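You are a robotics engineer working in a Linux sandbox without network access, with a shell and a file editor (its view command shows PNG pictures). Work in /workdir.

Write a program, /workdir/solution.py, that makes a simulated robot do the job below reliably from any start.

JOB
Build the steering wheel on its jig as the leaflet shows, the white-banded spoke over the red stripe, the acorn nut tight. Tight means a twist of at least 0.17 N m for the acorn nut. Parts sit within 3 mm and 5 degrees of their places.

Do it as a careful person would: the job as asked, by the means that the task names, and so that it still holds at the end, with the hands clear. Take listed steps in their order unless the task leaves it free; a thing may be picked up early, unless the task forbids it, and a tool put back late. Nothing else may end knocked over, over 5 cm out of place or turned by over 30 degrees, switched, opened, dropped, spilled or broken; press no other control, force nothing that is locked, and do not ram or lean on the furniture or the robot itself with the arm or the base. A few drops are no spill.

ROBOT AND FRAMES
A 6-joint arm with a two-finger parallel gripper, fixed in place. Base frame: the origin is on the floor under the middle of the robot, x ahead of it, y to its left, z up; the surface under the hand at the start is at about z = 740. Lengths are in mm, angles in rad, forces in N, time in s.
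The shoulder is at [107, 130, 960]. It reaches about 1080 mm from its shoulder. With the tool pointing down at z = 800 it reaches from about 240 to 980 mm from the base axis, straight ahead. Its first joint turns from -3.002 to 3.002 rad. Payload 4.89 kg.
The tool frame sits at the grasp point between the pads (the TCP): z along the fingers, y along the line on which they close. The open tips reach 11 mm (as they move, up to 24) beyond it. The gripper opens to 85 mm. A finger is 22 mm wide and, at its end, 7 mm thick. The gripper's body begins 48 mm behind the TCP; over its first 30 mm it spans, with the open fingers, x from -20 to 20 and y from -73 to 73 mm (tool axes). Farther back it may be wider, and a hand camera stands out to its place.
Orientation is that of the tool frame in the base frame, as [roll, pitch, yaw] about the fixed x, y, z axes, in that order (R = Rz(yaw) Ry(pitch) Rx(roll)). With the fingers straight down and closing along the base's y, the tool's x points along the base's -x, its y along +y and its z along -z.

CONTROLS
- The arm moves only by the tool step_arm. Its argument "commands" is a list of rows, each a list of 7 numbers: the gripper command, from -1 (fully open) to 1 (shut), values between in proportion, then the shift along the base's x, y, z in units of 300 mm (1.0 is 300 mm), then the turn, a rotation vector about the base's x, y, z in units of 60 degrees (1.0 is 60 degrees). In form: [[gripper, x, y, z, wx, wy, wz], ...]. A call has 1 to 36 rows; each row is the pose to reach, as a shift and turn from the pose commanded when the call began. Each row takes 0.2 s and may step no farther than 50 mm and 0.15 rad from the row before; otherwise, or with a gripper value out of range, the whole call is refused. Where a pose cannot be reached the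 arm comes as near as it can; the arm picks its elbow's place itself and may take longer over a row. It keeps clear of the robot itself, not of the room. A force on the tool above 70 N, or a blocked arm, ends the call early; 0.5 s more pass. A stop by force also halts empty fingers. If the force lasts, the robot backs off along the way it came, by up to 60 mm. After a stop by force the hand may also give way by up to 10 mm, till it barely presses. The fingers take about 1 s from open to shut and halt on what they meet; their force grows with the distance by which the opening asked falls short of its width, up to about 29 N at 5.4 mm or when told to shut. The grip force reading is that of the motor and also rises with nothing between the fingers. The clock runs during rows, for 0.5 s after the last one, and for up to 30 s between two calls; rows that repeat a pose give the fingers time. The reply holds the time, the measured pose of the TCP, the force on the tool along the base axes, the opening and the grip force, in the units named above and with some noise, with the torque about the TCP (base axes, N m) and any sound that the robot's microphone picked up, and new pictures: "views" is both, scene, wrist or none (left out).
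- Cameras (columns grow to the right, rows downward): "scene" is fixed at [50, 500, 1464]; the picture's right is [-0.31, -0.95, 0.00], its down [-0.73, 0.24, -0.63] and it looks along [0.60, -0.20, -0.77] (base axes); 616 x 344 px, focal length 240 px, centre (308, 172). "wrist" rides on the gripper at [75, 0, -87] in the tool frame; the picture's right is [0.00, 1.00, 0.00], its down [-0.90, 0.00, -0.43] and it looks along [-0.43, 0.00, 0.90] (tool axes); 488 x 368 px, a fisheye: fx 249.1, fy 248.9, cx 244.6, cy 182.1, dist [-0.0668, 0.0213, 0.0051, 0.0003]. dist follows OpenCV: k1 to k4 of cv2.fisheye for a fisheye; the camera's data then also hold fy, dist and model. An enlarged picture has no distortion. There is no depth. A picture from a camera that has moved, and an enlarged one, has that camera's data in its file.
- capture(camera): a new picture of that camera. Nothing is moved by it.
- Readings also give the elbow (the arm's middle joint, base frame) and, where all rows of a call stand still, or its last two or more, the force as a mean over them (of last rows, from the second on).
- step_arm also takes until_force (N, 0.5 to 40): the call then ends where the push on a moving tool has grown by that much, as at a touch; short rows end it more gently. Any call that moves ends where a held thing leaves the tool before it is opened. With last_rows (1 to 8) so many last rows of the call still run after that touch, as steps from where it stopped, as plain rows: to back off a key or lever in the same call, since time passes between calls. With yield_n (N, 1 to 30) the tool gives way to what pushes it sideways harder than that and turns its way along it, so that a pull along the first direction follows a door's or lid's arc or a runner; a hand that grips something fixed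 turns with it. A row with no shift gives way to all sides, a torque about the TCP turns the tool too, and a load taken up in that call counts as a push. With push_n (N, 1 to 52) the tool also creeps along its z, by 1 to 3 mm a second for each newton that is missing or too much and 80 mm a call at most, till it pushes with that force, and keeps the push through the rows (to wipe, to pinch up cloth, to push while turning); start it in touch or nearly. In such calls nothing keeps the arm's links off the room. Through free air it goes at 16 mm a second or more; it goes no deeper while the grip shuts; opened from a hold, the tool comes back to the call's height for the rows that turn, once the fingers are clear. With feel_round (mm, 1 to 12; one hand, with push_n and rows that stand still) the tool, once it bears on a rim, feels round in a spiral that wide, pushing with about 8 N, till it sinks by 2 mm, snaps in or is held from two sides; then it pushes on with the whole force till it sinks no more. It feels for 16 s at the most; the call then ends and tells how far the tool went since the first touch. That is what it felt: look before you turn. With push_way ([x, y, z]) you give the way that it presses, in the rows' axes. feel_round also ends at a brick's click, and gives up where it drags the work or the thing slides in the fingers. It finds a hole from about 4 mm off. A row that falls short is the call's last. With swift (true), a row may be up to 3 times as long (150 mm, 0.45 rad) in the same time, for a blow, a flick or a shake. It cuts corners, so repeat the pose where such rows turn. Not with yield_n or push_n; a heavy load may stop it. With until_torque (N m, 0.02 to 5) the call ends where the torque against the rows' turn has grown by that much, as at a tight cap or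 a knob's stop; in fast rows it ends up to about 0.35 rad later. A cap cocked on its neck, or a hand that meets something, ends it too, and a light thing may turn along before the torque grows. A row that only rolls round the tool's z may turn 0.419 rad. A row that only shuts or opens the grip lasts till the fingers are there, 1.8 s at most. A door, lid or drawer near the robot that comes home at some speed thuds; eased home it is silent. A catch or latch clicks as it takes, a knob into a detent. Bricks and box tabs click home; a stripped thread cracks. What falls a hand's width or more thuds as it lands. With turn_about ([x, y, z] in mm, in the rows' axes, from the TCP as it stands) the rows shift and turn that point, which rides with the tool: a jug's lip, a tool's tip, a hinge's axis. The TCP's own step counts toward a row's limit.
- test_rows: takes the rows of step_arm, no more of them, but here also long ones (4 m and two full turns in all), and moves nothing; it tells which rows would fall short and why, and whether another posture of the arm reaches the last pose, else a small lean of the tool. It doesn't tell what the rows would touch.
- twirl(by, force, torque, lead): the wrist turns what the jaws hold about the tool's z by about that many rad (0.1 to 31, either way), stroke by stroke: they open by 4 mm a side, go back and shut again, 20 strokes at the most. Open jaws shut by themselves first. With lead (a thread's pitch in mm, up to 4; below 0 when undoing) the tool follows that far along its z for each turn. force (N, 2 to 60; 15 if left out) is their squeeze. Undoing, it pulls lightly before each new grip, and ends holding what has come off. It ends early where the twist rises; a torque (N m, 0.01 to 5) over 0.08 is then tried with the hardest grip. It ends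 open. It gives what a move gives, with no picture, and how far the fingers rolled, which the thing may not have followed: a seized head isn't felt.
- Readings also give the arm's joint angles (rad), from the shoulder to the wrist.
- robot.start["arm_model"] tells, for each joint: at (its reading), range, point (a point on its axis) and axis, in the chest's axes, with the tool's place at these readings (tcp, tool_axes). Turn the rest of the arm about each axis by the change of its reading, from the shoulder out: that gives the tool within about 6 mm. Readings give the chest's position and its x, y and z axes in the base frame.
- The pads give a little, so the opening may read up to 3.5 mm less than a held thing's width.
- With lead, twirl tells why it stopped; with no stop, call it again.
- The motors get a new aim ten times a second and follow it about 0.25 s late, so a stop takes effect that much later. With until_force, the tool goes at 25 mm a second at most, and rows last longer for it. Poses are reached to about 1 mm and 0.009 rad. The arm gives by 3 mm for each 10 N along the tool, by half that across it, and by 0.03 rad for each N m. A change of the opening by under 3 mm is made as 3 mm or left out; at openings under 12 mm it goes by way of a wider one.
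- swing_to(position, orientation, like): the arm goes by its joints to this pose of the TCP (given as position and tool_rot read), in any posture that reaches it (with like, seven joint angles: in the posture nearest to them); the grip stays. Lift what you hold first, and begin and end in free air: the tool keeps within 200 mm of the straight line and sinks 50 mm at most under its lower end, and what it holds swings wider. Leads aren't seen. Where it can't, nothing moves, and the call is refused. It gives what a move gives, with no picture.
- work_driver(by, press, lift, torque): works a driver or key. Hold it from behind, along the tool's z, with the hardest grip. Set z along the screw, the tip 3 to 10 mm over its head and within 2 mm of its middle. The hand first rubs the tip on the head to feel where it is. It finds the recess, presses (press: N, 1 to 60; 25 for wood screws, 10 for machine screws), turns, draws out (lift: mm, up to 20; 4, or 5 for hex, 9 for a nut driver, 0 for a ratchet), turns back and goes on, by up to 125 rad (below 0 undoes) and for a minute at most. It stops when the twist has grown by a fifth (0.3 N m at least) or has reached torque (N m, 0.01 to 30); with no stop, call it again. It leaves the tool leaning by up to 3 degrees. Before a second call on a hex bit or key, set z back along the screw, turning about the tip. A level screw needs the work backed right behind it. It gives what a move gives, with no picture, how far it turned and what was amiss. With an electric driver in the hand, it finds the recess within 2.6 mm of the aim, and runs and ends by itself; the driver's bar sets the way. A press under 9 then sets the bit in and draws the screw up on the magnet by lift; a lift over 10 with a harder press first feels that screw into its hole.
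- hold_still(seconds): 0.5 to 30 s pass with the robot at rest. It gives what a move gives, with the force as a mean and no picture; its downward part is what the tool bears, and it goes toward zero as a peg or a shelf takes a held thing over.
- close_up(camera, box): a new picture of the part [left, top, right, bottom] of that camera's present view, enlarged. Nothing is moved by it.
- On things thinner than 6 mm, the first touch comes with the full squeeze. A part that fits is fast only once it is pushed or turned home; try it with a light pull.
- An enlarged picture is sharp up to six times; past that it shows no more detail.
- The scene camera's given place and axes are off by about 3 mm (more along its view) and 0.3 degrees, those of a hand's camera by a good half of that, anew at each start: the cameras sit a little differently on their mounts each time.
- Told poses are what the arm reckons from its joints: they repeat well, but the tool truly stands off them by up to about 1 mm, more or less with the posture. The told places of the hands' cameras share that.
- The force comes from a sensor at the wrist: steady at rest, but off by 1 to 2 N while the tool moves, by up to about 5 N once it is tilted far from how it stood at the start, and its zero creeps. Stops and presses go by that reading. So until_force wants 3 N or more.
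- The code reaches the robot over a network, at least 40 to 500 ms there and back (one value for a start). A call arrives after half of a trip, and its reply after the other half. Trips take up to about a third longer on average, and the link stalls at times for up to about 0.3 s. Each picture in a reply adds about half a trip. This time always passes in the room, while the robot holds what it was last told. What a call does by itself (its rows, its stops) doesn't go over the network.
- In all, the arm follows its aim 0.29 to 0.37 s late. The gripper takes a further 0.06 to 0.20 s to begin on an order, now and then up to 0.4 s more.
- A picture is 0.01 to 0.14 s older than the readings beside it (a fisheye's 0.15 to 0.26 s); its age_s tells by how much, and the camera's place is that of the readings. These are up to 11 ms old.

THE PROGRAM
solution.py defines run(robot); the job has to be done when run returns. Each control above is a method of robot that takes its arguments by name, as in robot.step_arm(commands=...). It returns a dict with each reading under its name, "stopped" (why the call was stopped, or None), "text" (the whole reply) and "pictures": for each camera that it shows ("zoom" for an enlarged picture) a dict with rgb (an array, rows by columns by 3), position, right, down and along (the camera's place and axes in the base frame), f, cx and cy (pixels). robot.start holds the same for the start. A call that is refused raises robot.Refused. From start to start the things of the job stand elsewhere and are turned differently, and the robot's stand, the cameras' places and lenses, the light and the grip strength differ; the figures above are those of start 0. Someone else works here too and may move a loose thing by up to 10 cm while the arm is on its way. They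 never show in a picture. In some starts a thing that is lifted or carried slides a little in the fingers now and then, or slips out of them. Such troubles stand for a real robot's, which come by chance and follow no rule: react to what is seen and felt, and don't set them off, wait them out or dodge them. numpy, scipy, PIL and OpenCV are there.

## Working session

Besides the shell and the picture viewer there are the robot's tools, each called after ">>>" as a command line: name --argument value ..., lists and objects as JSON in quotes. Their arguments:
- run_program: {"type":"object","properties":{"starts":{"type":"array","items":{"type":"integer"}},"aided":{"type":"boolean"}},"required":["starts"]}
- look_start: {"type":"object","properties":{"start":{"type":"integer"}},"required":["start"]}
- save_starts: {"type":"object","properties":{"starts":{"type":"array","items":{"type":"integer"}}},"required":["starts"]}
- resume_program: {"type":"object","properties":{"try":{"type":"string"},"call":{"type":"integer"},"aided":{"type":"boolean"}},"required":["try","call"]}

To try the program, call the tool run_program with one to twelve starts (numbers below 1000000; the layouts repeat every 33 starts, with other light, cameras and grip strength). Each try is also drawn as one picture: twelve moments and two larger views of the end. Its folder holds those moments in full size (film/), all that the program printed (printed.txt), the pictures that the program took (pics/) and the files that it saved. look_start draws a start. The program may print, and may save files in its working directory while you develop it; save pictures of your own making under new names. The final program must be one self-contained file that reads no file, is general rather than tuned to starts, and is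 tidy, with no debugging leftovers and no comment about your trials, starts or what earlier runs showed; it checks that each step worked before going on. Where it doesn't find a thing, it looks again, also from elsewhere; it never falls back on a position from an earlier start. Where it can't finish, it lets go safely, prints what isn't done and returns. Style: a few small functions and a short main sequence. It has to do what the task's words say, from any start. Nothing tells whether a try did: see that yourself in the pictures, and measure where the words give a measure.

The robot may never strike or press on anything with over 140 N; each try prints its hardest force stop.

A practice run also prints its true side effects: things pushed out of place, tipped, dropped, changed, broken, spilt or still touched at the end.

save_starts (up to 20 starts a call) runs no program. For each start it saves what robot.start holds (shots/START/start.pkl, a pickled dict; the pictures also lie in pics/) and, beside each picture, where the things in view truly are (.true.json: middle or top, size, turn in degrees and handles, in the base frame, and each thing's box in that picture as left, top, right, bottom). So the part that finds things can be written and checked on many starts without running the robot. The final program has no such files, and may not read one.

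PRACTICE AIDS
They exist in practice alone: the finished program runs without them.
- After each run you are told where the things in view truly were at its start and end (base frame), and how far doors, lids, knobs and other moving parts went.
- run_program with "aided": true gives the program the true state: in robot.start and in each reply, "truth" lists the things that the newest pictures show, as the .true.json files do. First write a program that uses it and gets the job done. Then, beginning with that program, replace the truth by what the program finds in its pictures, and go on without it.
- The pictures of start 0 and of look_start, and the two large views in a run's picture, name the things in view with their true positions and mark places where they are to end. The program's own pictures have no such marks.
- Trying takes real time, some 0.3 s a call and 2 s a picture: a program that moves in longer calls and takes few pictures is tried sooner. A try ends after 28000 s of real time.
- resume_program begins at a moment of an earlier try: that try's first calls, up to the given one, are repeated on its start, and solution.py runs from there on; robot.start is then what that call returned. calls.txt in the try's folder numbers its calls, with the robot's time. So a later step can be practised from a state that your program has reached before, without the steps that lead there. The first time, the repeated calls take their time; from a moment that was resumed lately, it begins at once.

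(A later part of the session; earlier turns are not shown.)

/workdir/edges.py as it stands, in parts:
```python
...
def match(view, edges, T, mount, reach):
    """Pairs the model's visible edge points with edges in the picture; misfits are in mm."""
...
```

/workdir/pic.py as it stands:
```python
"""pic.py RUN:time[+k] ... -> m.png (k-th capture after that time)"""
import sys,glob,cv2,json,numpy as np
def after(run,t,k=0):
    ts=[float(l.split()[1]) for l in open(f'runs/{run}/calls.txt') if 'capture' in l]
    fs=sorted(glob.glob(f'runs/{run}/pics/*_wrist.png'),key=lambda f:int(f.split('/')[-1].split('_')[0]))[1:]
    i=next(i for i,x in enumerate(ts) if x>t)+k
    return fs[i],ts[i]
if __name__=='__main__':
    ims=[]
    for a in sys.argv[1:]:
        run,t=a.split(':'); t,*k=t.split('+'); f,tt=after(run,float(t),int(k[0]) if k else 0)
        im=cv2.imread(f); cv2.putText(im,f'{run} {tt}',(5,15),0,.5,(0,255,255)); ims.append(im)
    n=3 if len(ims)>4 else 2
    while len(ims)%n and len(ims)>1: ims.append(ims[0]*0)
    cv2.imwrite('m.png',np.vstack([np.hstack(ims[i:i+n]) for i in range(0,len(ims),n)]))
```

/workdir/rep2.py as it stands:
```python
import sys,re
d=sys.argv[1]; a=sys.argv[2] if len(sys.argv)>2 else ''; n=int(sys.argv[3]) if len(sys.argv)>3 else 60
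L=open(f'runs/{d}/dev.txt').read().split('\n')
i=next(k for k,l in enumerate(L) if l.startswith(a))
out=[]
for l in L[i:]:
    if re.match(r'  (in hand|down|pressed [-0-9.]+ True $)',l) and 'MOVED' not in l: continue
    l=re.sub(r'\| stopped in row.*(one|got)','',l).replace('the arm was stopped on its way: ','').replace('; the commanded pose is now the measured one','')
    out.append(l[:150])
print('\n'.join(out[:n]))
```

>>> run_program --starts '[0,3,5,9,11,13,14,15,18,19]'

```text
start 0: the program ran to its end; ended at 1908 s after 864 calls; force stops 0; side effects: none; picture: runs/029_start0/film.png
truly, at the start (base frame, mm): king spoke middle [297.0, 492.0, 749.0], turned 135.0 degrees; wheel spoke middle [348.0, 511.0, 749.0], turned 133.0 degrees; wheel spoke middle [411.0, 340.0, 749.0], turned -111.0 degrees; wheel spoke middle [381.0, 699.0, 749.0], turned 43.0 degrees; wheel spoke middle [533.0, 563.0, 749.0], turned 140.0 degrees; wheel spoke middle [231.0, 427.0, 749.0], turned 155.0 degrees; rim felloe middle [601.0, 76.0, 749.0], turned 13.0 degrees; rim felloe middle [822.0, -156.0, 749.0], turned 44.0 degrees; rim felloe middle [717.0, -36.0, 749.0], turned -14.0 degrees; rim felloe middle [942.0, 142.0, 749.0], turned 159.0 degrees; rim felloe middle [745.0, 122.0, 749.0], turned 32.0 degrees; rim felloe middle [882.0, 1.0, 749.0], turned -123.0 degrees; hub plate middle [787.0, 292.0, 748.0], turned 15.0 degrees; acorn nut middle [1038.0, 86.0, 753.0], turned -149.0 degrees
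truly, at the end (base frame, mm): king spoke middle [655.0, 373.0, 769.0], turned 45.0 degrees; wheel spoke middle [480.0, 325.0, 769.0], turned 165.0 degrees; wheel spoke middle [554.0, 399.0, 769.0], turned 105.0 degrees; wheel spoke middle [608.0, 198.0, 769.0], turned -75.0 degrees; wheel spoke middle [683.0, 271.0, 769.0], turned -15.0 degrees; wheel spoke middle [507.0, 224.0, 769.0], turned -135.0 degrees; rim felloe middle [685.0, 270.0, 778.0], turned -14.0 degrees; rim felloe middle [609.0, 194.0, 778.0], turned -75.0 degrees; rim felloe middle [553.0, 403.0, 778.0], turned 105.0 degrees; rim felloe middle [506.0, 222.0, 778.0], turned -135.0 degrees; rim felloe middle [657.0, 375.0, 778.0], turned 45.0 degrees; rim felloe middle [477.0, 326.0, 778.0], turned 165.0 degrees; hub plate middle [581.0, 299.0, 785.0], turned 17.0 degrees; acorn nut middle [581.0, 298.0, 806.0], turned -162.0 degrees

start 3: the program crashed; ended at 322 s after 152 calls; force stops 0; side effects: wh spoke2 is still touched; picture: runs/029_start3/film.png
truly, at the start (base frame, mm): king spoke middle [213.0, 507.0, 749.0], turned 113.0 degrees; wheel spoke middle [301.0, 357.0, 749.0], turned -140.0 degrees; wheel spoke middle [270.0, 566.0, 749.0], turned 130.0 degrees; wheel spoke middle [405.0, 634.0, 749.0], turned 171.0 degrees; wheel spoke middle [495.0, 516.0, 749.0], turned -126.0 degrees; wheel spoke middle [107.0, 480.0, 749.0], turned 147.0 degrees; rim felloe middle [552.0, 26.0, 749.0], turned 70.0 degrees; rim felloe middle [685.0, -87.0, 749.0], turned 57.0 degrees; rim felloe middle [634.0, 80.0, 749.0], turned 47.0 degrees; rim felloe middle [756.0, -50.0, 749.0], turned 45.0 degrees; rim felloe middle [698.0, 111.0, 749.0], turned 46.0 degrees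; rim felloe middle [858.0, -3.0, 749.0], turned -8.0 degrees; hub plate middle [748.0, 269.0, 748.0], turned 108.0 degrees; acorn nut middle [896.0, 159.0, 753.0], turned 62.0 degrees
truly, at the end (base frame, mm): king spoke middle [585.0, 373.0, 769.0], turned 45.0 degrees; wheel spoke middle [270.0, 565.0, 779.0], turned 130.0 degrees; wheel spoke middle [405.0, 634.0, 749.0], turned 171.0 degrees; wheel spoke middle [107.0, 480.0, 749.0], turned 147.0 degrees; rim felloe middle [552.0, 26.0, 749.0], turned 70.0 degrees; rim felloe middle [858.0, -3.0, 749.0], turned -8.0 degrees; hub plate middle [748.0, 269.0, 748.0], turned 108.0 degrees; acorn nut middle [896.0, 159.0, 753.0], turned 62.0 degrees
Traceback (most recent call last):
  File "solution.py", line 1301, in run
    build(bench)
    ~~~~~^^^^^^^
  File "solution.py", line 1281, in build
    action(bench, part, step.seat if part.kind is step.kind else None)
    ~~~~~~^^^^^^^^^^^^^^^^^^^^^^^^^^^^^^^^^^^^^^^^^^^^^^^^^^^^^^^^^^^^
  File "solution.py", line 1122, in insert
    engage(bench, part, seat)
    ~~~~~~^^^^^^^^^^^^^^^^^^^
  File "solution.py", line 1047, in engage
    carry(bench, part, above)
    ~~~~~^^^^^^^^^^^^^^^^^^^^
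  File "solution.py", line 969, in carry
    inject(bench, part, goal)  #D
    ~~~~~~^^^^^^^^^^^^^^^^^^^
  File "solution.py", line 1354, in inject
    arm.read(arm.robot.step_arm(commands=cmds))
             ~~~~~~~~~~~~~~~~~~^^^^^^^^^^^^^^^
Refused: the rows must be a list of 1 to 36 entries

start 5: the program ran to its end; ended at 1809 s after 789 calls; force stops 0; side effects: none; picture: runs/029_start5/film.png
truly, at the start (base frame, mm): king spoke middle [378.0, 346.0, 749.0], turned 38.0 degrees; wheel spoke middle [431.0, 138.0, 749.0], turned 123.0 degrees; wheel spoke middle [532.0, 473.0, 749.0], turned -145.0 degrees; wheel spoke middle [428.0, 597.0, 749.0], turned 144.0 degrees; wheel spoke middle [199.0, 366.0, 749.0], turned 140.0 degrees; wheel spoke middle [300.0, 460.0, 749.0], turned 154.0 degrees; rim felloe middle [577.0, -14.0, 749.0], turned 28.0 degrees; rim felloe middle [706.0, -173.0, 749.0], turned -111.0 degrees; rim felloe middle [642.0, 81.0, 749.0], turned 74.0 degrees; rim felloe middle [823.0, -104.0, 749.0], turned 111.0 degrees; rim felloe middle [746.0, 273.0, 749.0], turned 141.0 degrees; rim felloe middle [962.0, -24.0, 749.0], turned -145.0 degrees; hub plate middle [786.0, 144.0, 748.0], turned 120.0 degrees; acorn nut middle [759.0, -10.0, 753.0], turned 36.0 degrees; leaflet middle [742.0, 569.0, 873.0], turned -47.0 degrees
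truly, at the end (base frame, mm): king spoke middle [620.0, 338.0, 769.0], turned 45.0 degrees; wheel spoke middle [519.0, 365.0, 769.0], turned 105.0 degrees; wheel spoke middle [647.0, 236.0, 769.0], turned -15.0 degrees; wheel spoke middle [472.0, 188.0, 769.0], turned -135.0 degrees; wheel spoke middle [573.0, 161.0, 769.0], turned -75.0 degrees; wheel spoke middle [444.0, 291.0, 769.0], turned 165.0 degrees; rim felloe middle [622.0, 339.0, 778.0], turned 45.0 degrees; rim felloe middle [470.0, 187.0, 778.0], turned -136.0 degrees; rim felloe middle [519.0, 367.0, 778.0], turned 106.0 degrees; rim felloe middle [574.0, 160.0, 778.0], turned -75.0 degrees; rim felloe middle [442.0, 291.0, 778.0], turned 164.0 degrees; rim felloe middle [649.0, 235.0, 778.0], turned -15.0 degrees; hub plate middle [546.0, 263.0, 785.0], turned 117.0 degrees; acorn nut middle [546.0, 263.0, 806.0], turned 16.0 degrees

start 9: the program ran to its end; ended at 2078 s after 904 calls; force stops 0; side effects: none; picture: runs/029_start9/film.png
truly, at the start (base frame, mm): king spoke middle [346.0, 292.0, 749.0], turned 137.0 degrees; wheel spoke middle [365.0, 442.0, 749.0], turned 136.0 degrees; wheel spoke middle [444.0, 576.0, 749.0], turned -94.0 degrees; wheel spoke middle [604.0, 374.0, 749.0], turned -33.0 degrees; wheel spoke middle [390.0, 102.0, 749.0], turned -65.0 degrees; wheel spoke middle [234.0, 306.0, 749.0], turned 136.0 degrees; rim felloe middle [911.0, 69.0, 749.0], turned -85.0 degrees; rim felloe middle [823.0, -327.0, 749.0], turned 11.0 degrees; rim felloe middle [595.0, -42.0, 749.0], turned 118.0 degrees; rim felloe middle [745.0, -176.0, 749.0], turned 28.0 degrees; rim felloe middle [701.0, -65.0, 749.0], turned -48.0 degrees; rim felloe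 middle [915.0, -150.0, 749.0], turned -4.0 degrees; hub plate middle [779.0, 157.0, 748.0], turned 25.0 degrees; acorn nut middle [796.0, -55.0, 753.0], turned -60.0 degrees
truly, at the end (base frame, mm): king spoke middle [656.0, 232.0, 769.0], turned 45.0 degrees; wheel spoke middle [608.0, 57.0, 769.0], turned -75.0 degrees; wheel spoke middle [507.0, 82.0, 769.0], turned -135.0 degrees; wheel spoke middle [554.0, 259.0, 769.0], turned 105.0 degrees; wheel spoke middle [683.0, 129.0, 769.0], turned -15.0 degrees; wheel spoke middle [480.0, 184.0, 769.0], turned 165.0 degrees; rim felloe middle [478.0, 184.0, 778.0], turned 165.0 degrees; rim felloe middle [685.0, 128.0, 778.0], turned -15.0 degrees; rim felloe middle [553.0, 261.0, 778.0], turned 104.0 degrees; rim felloe middle [506.0, 81.0, 778.0], turned -136.0 degrees; rim felloe middle [657.0, 233.0, 778.0], turned 46.0 degrees; rim felloe middle [609.0, 53.0, 778.0], turned -76.0 degrees; hub plate middle [581.0, 157.0, 785.0], turned 26.0 degrees; acorn nut middle [581.0, 157.0, 806.0], turned -118.0 degrees

start 11: the program ran to its end; ended at 2757 s after 1061 calls; force stops 0; side effects: none; picture: runs/029_start11/film.png
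truly, at the start (base frame, mm): king spoke middle [288.0, 507.0, 749.0], turned 135.0 degrees; wheel spoke middle [330.0, 571.0, 749.0], turned 116.0 degrees; wheel spoke middle [457.0, 432.0, 749.0], turned -119.0 degrees; wheel spoke middle [535.0, 565.0, 749.0], turned -39.0 degrees; wheel spoke middle [268.0, 458.0, 749.0], turned 132.0 degrees; wheel spoke middle [241.0, 394.0, 749.0], turned 123.0 degrees; rim felloe middle [852.0, 239.0, 749.0], turned -132.0 degrees; rim felloe middle [795.0, -156.0, 749.0], turned 60.0 degrees; rim felloe middle [668.0, 32.0, 749.0], turned 134.0 degrees; rim felloe middle [847.0, -53.0, 749.0], turned 57.0 degrees; rim felloe middle [419.0, 223.0, 749.0], turned -141.0 degrees; rim felloe middle [923.0, 37.0, 749.0], turned 42.0 degrees; hub plate middle [746.0, 189.0, 748.0], turned -163.0 degrees; acorn nut middle [664.0, 116.0, 753.0], turned 145.0 degrees
truly, at the end (base frame, mm): king spoke middle [656.0, 373.0, 769.0], turned 45.0 degrees; wheel spoke middle [507.0, 225.0, 769.0], turned -135.0 degrees; wheel spoke middle [480.0, 326.0, 769.0], turned 165.0 degrees; wheel spoke middle [554.0, 400.0, 769.0], turned 105.0 degrees; wheel spoke middle [683.0, 271.0, 769.0], turned -15.0 degrees; wheel spoke middle [608.0, 197.0, 769.0], turned -75.0 degrees; rim felloe middle [610.0, 194.0, 778.0], turned -75.0 degrees; rim felloe middle [478.0, 326.0, 778.0], turned 166.0 degrees; rim felloe middle [657.0, 374.0, 778.0], turned 45.0 degrees; rim felloe middle [553.0, 403.0, 778.0], turned 105.0 degrees; rim felloe middle [504.0, 223.0, 778.0], turned -135.0 degrees; rim felloe middle [686.0, 271.0, 778.0], turned -15.0 degrees; hub plate middle [582.0, 298.0, 785.0], turned -95.0 degrees; acorn nut middle [581.0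, 298.0, 806.0], turned 139.0 degrees

start 13: the program ran to its end; ended at 2003 s after 919 calls; force stops 0; side effects: none; picture: runs/029_start13/film.png
truly, at the start (base frame, mm): king spoke middle [331.0, 530.0, 749.0], turned 138.0 degrees; wheel spoke middle [360.0, 561.0, 749.0], turned 137.0 degrees; wheel spoke middle [461.0, 535.0, 749.0], turned 128.0 degrees; wheel spoke middle [565.0, 599.0, 749.0], turned 140.0 degrees; wheel spoke middle [372.0, 320.0, 749.0], turned -68.0 degrees; wheel spoke middle [263.0, 508.0, 749.0], turned 151.0 degrees; rim felloe middle [691.0, 28.0, 749.0], turned 70.0 degrees; rim felloe middle [799.0, -81.0, 749.0], turned 44.0 degrees; rim felloe middle [574.0, 137.0, 749.0], turned 54.0 degrees; rim felloe middle [906.0, -76.0, 749.0], turned -121.0 degrees; rim felloe middle [804.0, 304.0, 749.0], turned 168.0 degrees; rim felloe middle [896.0, 53.0, 749.0], turned 47.0 degrees; hub plate middle [1048.0, 289.0, 748.0], turned -161.0 degrees; acorn nut middle [925.0, 138.0, 753.0], turned 9.0 degrees
truly, at the end (base frame, mm): king spoke middle [691.0, 408.0, 769.0], turned 45.0 degrees; wheel spoke middle [542.0, 260.0, 769.0], turned -135.0 degrees; wheel spoke middle [590.0, 436.0, 769.0], turned 105.0 degrees; wheel spoke middle [516.0, 361.0, 769.0], turned 165.0 degrees; wheel spoke middle [718.0, 307.0, 769.0], turned -15.0 degrees; wheel spoke middle [644.0, 233.0, 769.0], turned -75.0 degrees; rim felloe middle [513.0, 362.0, 778.0], turned 164.0 degrees; rim felloe middle [644.0, 230.0, 778.0], turned -74.0 degrees; rim felloe middle [589.0, 438.0, 778.0], turned 106.0 degrees; rim felloe middle [721.0, 307.0, 778.0], turned -15.0 degrees; rim felloe middle [693.0, 410.0,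 778.0], turned 45.0 degrees; rim felloe middle [540.0, 258.0, 778.0], turned -135.0 degrees; hub plate middle [617.0, 333.0, 785.0], turned 10.0 degrees; acorn nut middle [617.0, 334.0, 806.0], turned 21.0 degrees

start 14: the program ran to its end; ended at 1880 s after 808 calls; force stops 0; side effects: none; picture: runs/029_start14/film.png
truly, at the start (base frame, mm): king spoke middle [527.0, 435.0, 749.0], turned 48.0 degrees; wheel spoke middle [365.0, 462.0, 749.0], turned -16.0 degrees; wheel spoke middle [439.0, 556.0, 749.0], turned 157.0 degrees; wheel spoke middle [565.0, 704.0, 749.0], turned 88.0 degrees; wheel spoke middle [323.0, 382.0, 749.0], turned 139.0 degrees; wheel spoke middle [706.0, 487.0, 749.0], turned 135.0 degrees; rim felloe middle [688.0, 17.0, 749.0], turned 43.0 degrees; rim felloe middle [894.0, -170.0, 749.0], turned -150.0 degrees; rim felloe middle [794.0, 72.0, 749.0], turned 49.0 degrees; rim felloe middle [917.0, -74.0, 749.0], turned 38.0 degrees; rim felloe middle [848.0, 112.0, 749.0], turned 44.0 degrees; rim felloe middle [990.0, 41.0, 749.0], turned -123.0 degrees; hub plate middle [853.0, 254.0, 748.0], turned -81.0 degrees; acorn nut middle [1042.0, 299.0, 753.0], turned 130.0 degrees
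truly, at the end (base frame, mm): king spoke middle [727.0, 373.0, 769.0], turned 45.0 degrees; wheel spoke middle [550.0, 326.0, 769.0], turned 165.0 degrees; wheel spoke middle [578.0, 225.0, 769.0], turned -135.0 degrees; wheel spoke middle [753.0, 271.0, 769.0], turned -15.0 degrees; wheel spoke middle [680.0, 197.0, 769.0], turned -75.0 degrees; wheel spoke middle [625.0, 399.0, 769.0], turned 105.0 degrees; rim felloe middle [549.0, 326.0, 778.0], turned 165.0 degrees; rim felloe middle [755.0, 271.0, 778.0], turned -15.0 degrees; rim felloe middle [728.0, 375.0, 778.0], turned 45.0 degrees; rim felloe middle [680.0, 195.0, 778.0], turned -75.0 degrees; rim felloe middle [624.0, 403.0, 778.0], turned 105.0 degrees; rim felloe middle [576.0, 223.0, 778.0], turned -135.0 degrees; hub plate middle [652.0, 298.0, 785.0], turned -114.0 degrees; acorn nut middle [652.0, 298.0, 806.0], turned -100.0 degrees

start 15: the program ran to its end; ended at 2299 s after 954 calls; force stops 0; side effects: none; picture: runs/029_start15/film.png
truly, at the start (base frame, mm): king spoke middle [545.0, 615.0, 749.0], turned 117.0 degrees; wheel spoke middle [257.0, 554.0, 749.0], turned 92.0 degrees; wheel spoke middle [382.0, 558.0, 749.0], turned 135.0 degrees; wheel spoke middle [443.0, 715.0, 749.0], turned -127.0 degrees; wheel spoke middle [338.0, 348.0, 749.0], turned 149.0 degrees; wheel spoke middle [175.0, 465.0, 749.0], turned -56.0 degrees; rim felloe middle [577.0, 105.0, 749.0], turned 51.0 degrees; rim felloe middle [820.0, -197.0, 749.0], turned -22.0 degrees; rim felloe middle [735.0, 58.0, 749.0], turned 50.0 degrees; rim felloe middle [1040.0, -16.0, 749.0], turned -46.0 degrees; rim felloe middle [774.0, 124.0, 749.0], turned 50.0 degrees; rim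 felloe middle [848.0, -26.0, 749.0], turned 137.0 degrees; hub plate middle [860.0, 230.0, 748.0], turned -16.0 degrees; acorn nut middle [745.0, 374.0, 753.0], turned 153.0 degrees
truly, at the end (base frame, mm): king spoke middle [656.0, 373.0, 769.0], turned 45.0 degrees; wheel spoke middle [481.0, 325.0, 769.0], turned 165.0 degrees; wheel spoke middle [554.0, 400.0, 769.0], turned 105.0 degrees; wheel spoke middle [609.0, 197.0, 769.0], turned -75.0 degrees; wheel spoke middle [683.0, 271.0, 769.0], turned -15.0 degrees; wheel spoke middle [507.0, 224.0, 769.0], turned -135.0 degrees; rim felloe middle [609.0, 195.0, 778.0], turned -75.0 degrees; rim felloe middle [505.0, 222.0, 778.0], turned -135.0 degrees; rim felloe middle [554.0, 402.0, 778.0], turned 105.0 degrees; rim felloe middle [685.0, 270.0, 778.0], turned -15.0 degrees; rim felloe middle [658.0, 375.0, 778.0], turned 45.0 degrees; rim felloe middle [477.0, 326.0, 778.0], turned 165.0 degrees; hub plate middle [582.0, 298.0, 785.0], turned 106.0 degrees; acorn nut middle [581.0, 298.0, 806.0], turned -161.0 degrees

start 18: the program ran to its end; ended at 2640 s after 1180 calls; force stops 0; side effects: none; picture: runs/029_start18/film.png
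truly, at the start (base frame, mm): king spoke middle [393.0, 467.0, 749.0], turned 135.0 degrees; wheel spoke middle [338.0, 660.0, 749.0], turned -32.0 degrees; wheel spoke middle [627.0, 584.0, 749.0], turned -53.0 degrees; wheel spoke middle [523.0, 558.0, 749.0], turned 157.0 degrees; wheel spoke middle [234.0, 446.0, 749.0], turned 137.0 degrees; wheel spoke middle [293.0, 461.0, 749.0], turned 140.0 degrees; rim felloe middle [854.0, -68.0, 749.0], turned 29.0 degrees; rim felloe middle [608.0, 134.0, 749.0], turned -56.0 degrees; rim felloe middle [714.0, 65.0, 749.0], turned 5.0 degrees; rim felloe middle [1068.0, 185.0, 749.0], turned 102.0 degrees; rim felloe middle [815.0, 137.0, 749.0], turned 57.0 degrees; rim felloe middle [1012.0, 55.0, 749.0], turned 47.0 degrees; hub plate middle [861.0, 298.0, 748.0], turned -91.0 degrees; acorn nut middle [884.0, 174.0, 753.0], turned 84.0 degrees
truly, at the end (base frame, mm): king spoke middle [691.0, 409.0, 769.0], turned 45.0 degrees; wheel spoke middle [542.0, 259.0, 769.0], turned -135.0 degrees; wheel spoke middle [590.0, 436.0, 769.0], turned 105.0 degrees; wheel spoke middle [644.0, 232.0, 769.0], turned -75.0 degrees; wheel spoke middle [718.0, 307.0, 769.0], turned -15.0 degrees; wheel spoke middle [516.0, 361.0, 769.0], turned 165.0 degrees; rim felloe middle [541.0, 258.0, 778.0], turned -136.0 degrees; rim felloe middle [513.0, 361.0, 778.0], turned 165.0 degrees; rim felloe middle [692.0, 410.0, 778.0], turned 45.0 degrees; rim felloe middle [645.0, 231.0, 778.0], turned -75.0 degrees; rim felloe middle [589.0, 438.0, 778.0], turned 106.0 degrees; rim felloe middle [720.0, 307.0, 778.0], turned -15.0 degrees; hub plate middle [617.0, 333.0, 785.0], turned -87.0 degrees; acorn nut middle [617.0, 334.0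, 806.0], turned 22.0 degrees

start 19: the program ran to its end; ended at 1913 s after 818 calls; force stops 0; side effects: none; picture: runs/029_start19/film.png
truly, at the start (base frame, mm): king spoke middle [343.0, 585.0, 749.0], turned 137.0 degrees; wheel spoke middle [611.0, 661.0, 749.0], turned -36.0 degrees; wheel spoke middle [530.0, 538.0, 749.0], turned -147.0 degrees; wheel spoke middle [461.0, 676.0, 749.0], turned 136.0 degrees; wheel spoke middle [244.0, 497.0, 749.0], turned 147.0 degrees; wheel spoke middle [338.0, 682.0, 749.0], turned 138.0 degrees; rim felloe middle [664.0, 119.0, 749.0], turned 38.0 degrees; rim felloe middle [854.0, 31.0, 749.0], turned 36.0 degrees; rim felloe middle [727.0, 187.0, 749.0], turned 46.0 degrees; rim felloe middle [1002.0, 258.0, 749.0], turned -42.0 degrees; rim felloe middle [832.0, 238.0, 749.0], turned 34.0 degrees; rim felloe middle [1019.0, 69.0, 749.0], turned -134.0 degrees; hub plate middle [903.0, 322.0, 748.0], turned 66.0 degrees; acorn nut middle [806.0, 480.0, 753.0], turned -55.0 degrees
truly, at the end (base frame, mm): king spoke middle [690.0, 478.0, 769.0], turned 45.0 degrees; wheel spoke middle [589.0, 505.0, 769.0], turned 105.0 degrees; wheel spoke middle [718.0, 377.0, 769.0], turned -15.0 degrees; wheel spoke middle [542.0, 330.0, 769.0], turned -135.0 degrees; wheel spoke middle [516.0, 431.0, 769.0], turned 165.0 degrees; wheel spoke middle [644.0, 303.0, 769.0], turned -75.0 degrees; rim felloe middle [589.0, 508.0, 778.0], turned 105.0 degrees; rim felloe middle [513.0, 432.0, 778.0], turned 164.0 degrees; rim felloe middle [540.0, 329.0, 778.0], turned -135.0 degrees; rim felloe middle [644.0, 301.0, 778.0], turned -75.0 degrees; rim felloe middle [692.0, 480.0, 778.0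], turned 45.0 degrees; rim felloe middle [720.0, 376.0, 778.0], turned -15.0 degrees; hub plate middle [617.0, 404.0, 785.0], turned 61.0 degrees; acorn nut middle [617.0, 404.0, 806.0], turned -93.0 degrees
```

```bash
cd /workdir; grep -h "TROUBLE" runs/029_*/dev.txt | sed 's/|.*//; s/stopped in row [0-9]*//' | cut -c1-90 | sort | uniq -c | sort -rn; grep -h "ON EDGE\|GAP" runs/029_*/dev.txt | cut -c1-80; python - <<'E'
import glob,re
for f in sorted(glob.glob('runs/02[89]_*/dev.txt')):
    step=None; n=0; out=[]
    for l in open(f):
        if re.match(r'(king|spoke|felloe|hub|acorn|DONE)',l):
            if n>=4: out.append((step,n))
            step=l.strip(); n=0
        elif 'TROUBLE' in l or 'set down' in l or 'TURN' in l: n+=1
    print(f.split('/')[1],out)
E
```

```text
     91   TROUBLE INJECTED drop 
      7   TROUBLE the arm was stopped on its way: : the held thing left the tool; the commanded po
      6   TROUBLE the hub plate is not in the fingers 
      5   TROUBLE the felloe is stuck 
      4   TROUBLE the spoke is not in the fingers 
      3   TROUBLE the spoke does not go home 
      3   TROUBLE the felloe is not in the fingers 
      1   TROUBLE the king spoke was not found 
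      1   TROUBLE the hub plate lay higher than it seemed 
      1   TROUBLE the hub plate does not sit in the fingers as it should 
  set down at (140 -220 159d) ON EDGE
  set down at (100 -340 -135d) ON EDGE
  set down at (140 200 -148d) ON EDGE
  set down at (100 220 -127d) ON EDGE
028_start10 [('hub plate 711.3', 17)]
028_start12 [('hub plate 665.4', 18)]
028_start16 [('hub plate 999.5', 15)]
028_start17 [('hub plate 671.2', 10)]
028_start2 [('hub plate 840.3', 18)]
028_start4 [('hub plate 693.7', 13)]
029_start0 [('spoke 6 451.9', 7), ('felloe 1 737.3', 6)]
029_start11 [('king spoke 58.7', 6), ('felloe 4 1626.5', 4), ('felloe 6 2015.4', 8)]
029_start13 [('felloe 4 1063.2', 5), ('felloe 5 1334.0', 4)]
029_start14 [('spoke 5 560.6', 4), ('spoke 6 779.5', 7)]
029_start15 []
029_start18 [('spoke 5 610.6', 7), ('hub plate 2055.1', 4)]
029_start19 []
029_start3 []
029_start5 [('spoke 5 445.3', 4), ('spoke 6 640.4', 4), ('felloe 6 1229.6', 4)]
029_start9 []
```

```bash
cd /workdir && f=$(grep -l "acorn nut does not go into" runs/028_*/dev.txt); echo $f; grep -n -B22 -A25 "acorn nut does not go into" $f | cut -c1-130
```

```text
runs/028_start17/dev.txt
209-  in hand [ 0.1 -0.1 -0. ] [-0.  0.  0.] 0.64 
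210-acorn nut 1126.2
211- approach acorn nut (79 -424 -15d) insert [-0. -0. 25.] 42 seen 0.60 9.00 
212- approach acorn nut (77 -424 -2d) insert [-0. -0. 25.] 42 seen 0.90 9.00 
213-  gripped 24.1 1.8 [1.0, 0.0, 0.3] 1140.3 
214-  in hand [0.4 0.8 0. ] [ 0. -0. -1.] 0.88 0.48 
215-  in hand [ 1.3 -0.   0. ] [ 0. -0. -0.] 0.65 0.51 
216-  down [-0.5  1.3 14.1] True
217-  WORKED in [0. 0. 0.] [-0.1, -0.1, 3.0] None
218-  in hand [0.9 0.1 0. ] [ 0. -0. -1.] 0.78 0.71 
219-  in hand [0.2 0.2 0. ] [ 0. -0. -0.] 0.76 0.65 
220-  down [-0.5  1.6 13.6] True
221-  WORKED in [0. 0. 0.] [0.7, 0.3, 2.9] None
222-  in hand [0.3 0.1 0. ] [ 0. -0. -0.] 0.74 0.78 
223-  in hand [0.2 0.2 0. ] [ 0. -0.  0.] 0.77 0.75 
224-  down [-0.4  1.5 13.8] True
225-  WORKED in [0. 0. 0.] [-1.2, 1.5, 3.1] None
226-  in hand [ 0.2 -0.1  0. ] [ 0.  0. -0.] 0.82 0.76 
227-  in hand [-0.1  0.1  0. ] [ 0.  0. -0.] 0.78 0.75 
228-  down [-0.2  1.5 13.7] True
229-  WORKED in [0. 0. 0.] [-1.8, 1.4, 3.3] None
230-  in hand [0.3 0.1 0. ] [ 0.  0. -0.] 0.85 0.83 
231:  TROUBLE the acorn nut does not go into its place | None (2 -2 137d) 95 1195.0
232-  set down at (120 200 -13d) 
233-  COUNT 14 []
234-  changed [0.14, 0.04, 0.1, 0.11, 0.06, 0.15, 0.03, 0.04, 0.03, 0.03, 0.02, 0.04, 0.01]
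235-  CHECK felloe (57 -99 -60d)
236-  pressed -1.0 True 
237- approach acorn nut (120 200 -13d) insert [-0.  0. 25.] 42 seen 0.90 9.00 
238- approach acorn nut (117 248 -14d) insert [-0.  0. 25.] 42 seen 0.89 9.00 
239- approach acorn nut (117 247 -14d) insert [-0.  0. 25.] 42 seen 0.84 9.00 
240-  gripped 24.1 2.0 [0.0, 0.1, -0.1] 1256.1 
241-  in hand [-0.2  0.8 -0. ] [ 0. -0. -0.] 0.80 0.56 
242-  in hand [0.2 0.4 0. ] [ 0.  0. -0.] 0.78 0.73 
243-  down [ 0.3 -0.7 14.6] True
244-  WORKED in [ 0.  -0.1 -0.1] [-0.2, 9.9, 2.3] None
245-  in hand [0.1 0.4 3.5] [ 0.  0. -0.] 0.77 0.85 0.81 MOVED
246-  STOPPED stopped in row 3: it sank and bears again, or is held from two sides; the commanded pose i 1280.0
247-  felt [ 0.6 -1.  10.4] stopped in row 3: it sank and bears again, or is held from two sides; the commanded pose is now the me
248-  twirl [-1.6  0.2  6.6]  37.7
249-  twirl [-1.7 -0.   2.3]  37.7
250-  twirl [ 0.4 -0.6  2. ] the twist at the wrist rose to the torque asked for 37.7
251-  pressed -1.3 True 
252-DONE 1458.7
```

```bash
cd /workdir && grep -l "is stuck" runs/029_*/dev.txt; python rep2.py 029_start11 'felloe 6' 60; echo ------; python rep2.py 029_start11 'king' 50
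```

```text
runs/029_start0/dev.txt
runs/029_start19/dev.txt
felloe 6 2015.4
 approach felloe (97 -344 -134d) insert [ 0.  0. 25.] 50 seen 0.51 0.03 
 approach felloe (98 -345 -134d) set_down [ 0. -0. 25.] 50 seen 0.53 0.03 tipped
  gripped 32.3 1.2 [-0.1, 0.0, -0.8] 2030.7 
  TROUBLE INJECTED drop | None (77 -364 -160d) 56 2042.8
  COUNT 13 ['felloe', 'hub plate']
  STRAY look [] 2065.4
  STRAY look [(0.91, 'felloe', '(88 -354 -112d)'), (0.41, 'hub plate', '(38 -210 -0d)'), (0.41, 'hub plate', '(40 -210 -0d)')] 2065.4
  STRAY felloe (88 -354 -112d) 0 
  gripped 32.3 1.7 [-0.4, -0.4, -0.4] 2094.2 
  set down at (80 -360 -112d) 
  changed [0.01, 0.0, 0.01, 0.09, 0.06, 0.03, 0.03, 0.0, 0.0, 0.01, 0.0]
 approach felloe (80 -360 -112d) insert [ 0.  0. 25.] 50 seen - 
 approach felloe (80 -360 -112d) set_down [ 0. -0. 25.] 50 seen 0.53 0.03 tipped
  gripped 32.3 2.0 [-0.7, -0.6, -0.8] 2130.0 
  set down at (40 -360 -55d) 
 approach felloe (40 -360 -55d) turn_over [-13.  55.  25.] 48 seen 0.53 0.03 tipped
 approach felloe (41 -359 -55d) turn_over [-13.  55.  25.] 48 seen 0.48 0.04 tipped
  gripped 32.3 10.2 [-1.9, -0.8, -1.6] 2160.3 
  TURN over felloe (41 -359 -55d)
  TROUBLE the felloe is not in the fingers  (75 -321 -124d) 127 2162.3
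  COUNT 14 ['hub plate']
  STRAY look [] 2186.1
  STRAY look [(0.4, 'hub plate', '(38 -208 -0d)'), (0.4, 'hub plate', '(40 -208 -0d)'), (0.4, 'hub plate', '(42 -208 -0d)')] 2186.1
  STRAY hub plate (38 -208 -0d) 0 
  gripped 36.1 5.4 [-0.5, -0.7, 0.1] 2212.6 
  set down at (-60 -280 -0d) 
  changed [0.02, 0.05, 0.03, 0.11, 0.09, 0.06, 0.01, 0.01, 0.0, 0.01, 0.01]
 approach felloe (75 -319 -95d) insert [ 0.  0. 25.] 50 seen 0.49 0.04 
  LOST from sight 4 3
 approach felloe (75 -319 -95d) insert [ 0.  0. 25.] 50 seen 0.50 0.04 
 approach felloe (77 -320 -94d) set_down [ 0. -0. 25.] 50 seen 0.54 0.03 tipped
  gripped 32.3 1.5 [-0.5, -0.3, -0.9] 2265.9 
  set down at (80 -300 -8d) 
 approach felloe (80 -300 -8d) turn_over [-13. -55.  25.] 48 seen 0.54 0.03 tipped
 approach felloe (80 -302 -9d) turn_over [-13. -55.  25.] 48 seen 0.59 0.03 tipped
  gripped 32.7 10.3 [2.0, -1.5, -1.5] 2300.1 
  TURN over felloe (80 -302 -9d)
 approach felloe (88 -285 -52d) insert [ 0.  0. 25.] 50 seen 0.50 0.32 
 approach felloe (87 -286 -53d) insert [ 0.  0. 25.] 50 seen 0.64 0.36 
  gripped 32.3 1.5 [-0.3, -0.8, -1.4] 2344.4 
  WORKED in [ 0.2 -0.6 -1.9] [-1.5, -0.7, 2.9] None
hub plate 2381.9
 approach hub plate (-60 -274 0d) insert [-0. -0. 28.] 54 seen 0.52 9.00 
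 approach hub plate (-61 -275 0d) insert [-0. -0. 28.] 54 seen 0.65 9.00 
  gripped 36.1 5.5 [-0.7, -0.9, 0.6] 2397.0 
  TROUBLE INJECTED drop | None (-0 -1 152d) 108 2408.4
  COUNT 13 ['hub plate']
  STRAY look [(0.87, 'hub plate', '(2 -90 -0d)')] 2427.8
  pressed 46.1 True HIGH
  STRAY hub plate (2 -90 -0d) 46 
  gripped 35.7 5.0 [0.6, -1.2, -1.1] 2450.0 
  set down at (80 -260 -0d) 
  changed [0.01, 0.01, 0.01, 0.17, 0.05, 0.08, 0.02, 0.01, 0.0, 0.0, 0.0, 0.01]
  CHECK felloe (114 0 -0d)
 approach hub plate (80 -260 -0d) insert [-0.  0. 28.] 54 seen - 
 approach hub plate (79 -259 1d) insert [-0.  0. 28.] 54 seen 0.75 9.00 
  gripped 35.7 5.0 [-0.4, -0.1, -2.2] 2500.8 
  in hand [0.1 0.1 4.9] [ 0.  0. -0.] 0.37 0.64 0.64 MOVED
acorn nut 2532.0
------
king spoke 58.7
 approach spoke (-59 355 90d) insert [ 9. -0. 26.] 36 seen 0.81 0.40 
 approach spoke (-59 355 90d) insert [ 9. -0. 26.] 36 seen 0.82 1.55 
  gripped 17.9 2.1 [0.4, 0.1, 0.7] 74.9 
  TROUBLE INJECTED drop | None (53 130 -148d) 83 81.3
  COUNT 11 ['spoke', 'felloe']
  STRAY look [(0.62, 'felloe', '(-10 234 128d)'), (0.55, 'spoke', '(-14 228 36d)'), (0.46, 'spoke', '(24 258 44d)')] 103.5
  STRAY felloe (-10 234 128d) 0 
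  gripped 34.6 1.7 [0.0, -0.4, 0.8] 136.4 
  set down at (0 240 -89d) 
  changed []
  SURVEY
  SURVEY
  TROUBLE the king spoke was not found | None (-1 -415 90d) 290 210.5
  COUNT 13 ['spoke']
  STRAY look [(0.4, 'spoke', '(4 242 172d)')] 233.2
  STRAY spoke (4 242 172d) 2 
  gripped 17.9 11.9 [-0.1, 0.6, 2.8] 264.2 
  set down at (100 300 86d) 
  changed []
 approach spoke (100 300 86d) insert [ 9. -0. 26.] 36 seen - 
 approach spoke (8 225 178d) set_down [17. -0. 28.] 36 seen 0.75 0.03 tipped
 approach spoke (7 225 179d) set_down [17. -0. 28.] 36 seen 0.85 0.02 tipped
  gripped 17.9 5.0 [1.6, 0.1, 0.9] 316.6 
  set down at (0 480 -124d) 
 approach spoke (0 480 -124d) turn_over [ 9.  0. 35.] 34 seen 0.85 0.02 tipped
 approach spoke (-0 480 -124d) turn_over [ 9.  0. 35.] 34 seen 0.88 0.03 tipped
  gripped 17.9 11.7 [0.7, 0.2, 1.0] 348.5 
  TURN over spoke (-0 480 -124d)
 approach spoke (-1 481 -125d) insert [ 9. -0. 26.] 36 seen 0.84 0.62 
 approach spoke (-1 481 -125d) insert [ 9. -0. 26.] 36 seen 0.87 2.07 
  gripped 17.9 1.7 [0.3, -0.3, 0.7] 393.7 
spoke 2 424.1
 approach spoke (155 220 -84d) insert [ 9. -0. 26.] 36 seen 0.72 1.11 
 approach spoke (157 220 -84d) insert [ 9. -0. 26.] 36 seen 0.82 2.26 
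  gripped 17.9 1.4 [0.5, -0.4, 0.7] 439.2 
spoke 3 473.9
 approach spoke (-107 335 86d) insert [ 9. -0. 26.] 36 seen 0.89 0.57 
 approach spoke (-107 335 86d) insert [ 9. -0. 26.] 36 seen 0.77 2.06 
  gripped 17.9 1.1 [0.6, 0.1, 0.9] 489.9 
  TROUBLE INJECTED drop | None (-56 99 -60d) 79 496.9
  COUNT 13 ['spoke']
  STRAY look [(0.67, 'spoke', '(-78 132 120d)')] 522.3
  pressed 15.3 True HIGH
  STRAY spoke (-78 132 120d) 15 
  gripped 17.9 1.2 [0.9, 1.4, 0.5] 550.9 
  set down at (-140 220 -125d) 
  changed [0.17, 0.04]
  CHECK spoke (105 0 -0d)
 approach spoke (-140 220 -125d) insert [ 9. -0. 26.] 36 seen - 
```

```bash
cd /workdir && grep -B6 -A6 "is stuck" runs/029_start0/dev.txt | grep -v "in hand\|COUNT" | cut -c1-130 | head -60; echo; grep -B6 -A6 "is stuck" runs/029_start19/dev.txt | cut -c1-130; python pic.py 029_start11:2043 029_start11:2043+1 029_start11:2163 029_start11:2163+1
```

```text
  TROUBLE INJECTED drop | None (69 -31 -96d) 106 755.3
  STRAY look [(0.61, 'felloe', '(6 -102 160d)'), (0.42, 'felloe', '(28 -60 12d)')] 776.0
  pressed 31.4 True HIGH
  STRAY felloe (6 -102 160d) 31 
  gripped 38.4 1.6 [13.0, 7.0, -0.4] 803.4 
  TROUBLE the felloe is stuck | None (10 -104 70d) 58 804.6
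  STRAY look [(0.62, 'felloe', '(8 -102 160d)'), (0.42, 'felloe', '(4 -146 -0d)'), (0.42, 'felloe', '(26 -58 12d)')] 822.7
  pressed 30.5 True HIGH
  STRAY felloe (8 -102 160d) 30 
  gripped 38.4 1.3 [7.1, 3.9, 0.7] 851.1 
  TROUBLE the felloe is stuck | None (11 -103 -110d) 56 852.3
  STRAY look [(0.61, 'felloe', '(8 -104 160d)'), (0.43, 'felloe', '(4 -146 -0d)'), (0.41, 'felloe', '(-20 -112 48d)')] 874.9
  pressed 31.2 True HIGH
  STRAY felloe (8 -104 160d) 31 
  gripped 38.4 5.4 [7.3, 3.3, -1.8] 902.2 
  TROUBLE the felloe is stuck | None (8 -112 70d) 59 903.4
  STRAY look [(0.61, 'felloe', '(8 -102 160d)'), (0.4, 'felloe', '(28 -60 8d)'), (0.39, 'felloe', '(-20 -112 48d)')] 921.7
  pressed 27.2 True HIGH
  STRAY felloe (8 -102 160d) 27 
  gripped 38.4 5.2 [7.9, 4.7, 2.0] 951.0 
  TROUBLE the felloe is stuck | None (13 -95 -109d) 56 952.2
  STRAY look [(0.61, 'felloe', '(8 -104 160d)'), (0.45, 'felloe', '(4 -146 -0d)'), (0.39, 'felloe', '(28 -58 8d)')] 975.0
  pressed 31.0 True HIGH
  STRAY felloe (8 -104 160d) 31 
  gripped 32.8 7.7 [-1.3, -3.3, 5.2] 999.3 
  set down at (-120 -220 74d) 

  TROUBLE INJECTED drop | None (57 98 150d) 87 1048.2
  COUNT 13 ['felloe']
  STRAY look [(0.44, 'felloe', '(62 82 68d)'), (0.43, 'felloe', '(56 62 -116d)'), (0.4, 'felloe', '(50 42 40d)')] 1066.3
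  pressed 19.6 True HIGH
  STRAY felloe (62 82 68d) 20 
  gripped 39.6 2.8 [-1.1, 3.1, 1.4] 1089.7 
  TROUBLE the felloe is stuck | None (90 67 141d) 46 1091.0
  COUNT 13 ['felloe']
  STRAY look [(0.59, 'felloe', '(40 48 -156d)'), (0.55, 'felloe', '(56 24 -136d)'), (0.39, 'felloe', '(94 -2 -112d)')] 1111.2
  pressed 51.1 True HIGH
  STRAY felloe (40 48 -156d) 51 
  gripped 18.4 1.1 [1.7, 3.2, 1.5] 1133.3 
  set down at (100 220 -127d) ON EDGE
```

View /workdir/m.png

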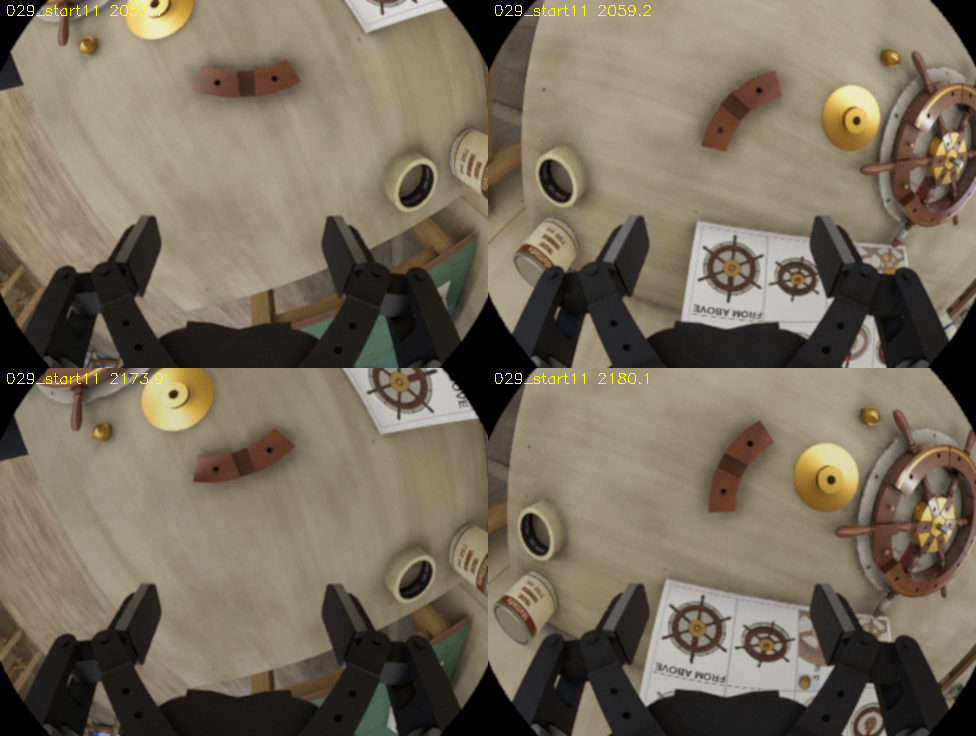

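```bash
cd /workdir && cat off.py; cat > t_col.py <<'E'
import sys,glob,pickle,numpy as np,cv2
import matplotlib
E
python -c "import matplotlib" 2>&1 | tail -1
```

```text
"""offline helpers: views from a run's pictures"""
import json,glob
from show import *
from pic import after
CAM=np.eye(4); CAM[:3]=np.column_stack([[0,1,0],[-0.9026,0,-0.4305],[-0.4305,0,0.9026],[75,0,-87]])
def load(f,mount,opening=85):
    d=json.load(open(f[:-4]+'.json')); d['rgb']=cv2.imread(f)[:,:,::-1].copy()
    v=View(d,None,opening); v.tool=v.camera@inv(CAM); v.camera=v.camera@mount
    return v
def bench_at(run,t):
    K,S=kept(run); s0=list(S.values())[0]; s=[s for s in S.values() if s['time']<=t+0.1][-1]
    b=Bench.__new__(Bench); b.jig=s['jig']; b.leaflet=s0['leaflet'].astype(np.float32)
    def mk(l):
        out=[]
        for e in l:
            p=Part(KINDS[e[0]],e[1]); p.king=e[2]; out.append(p)
        return out
    b.loose,b.built=mk(s['loose']),mk(s['built'])
    return b,s['mount']
ModuleNotFoundError: No module named 'matplotlib'
```

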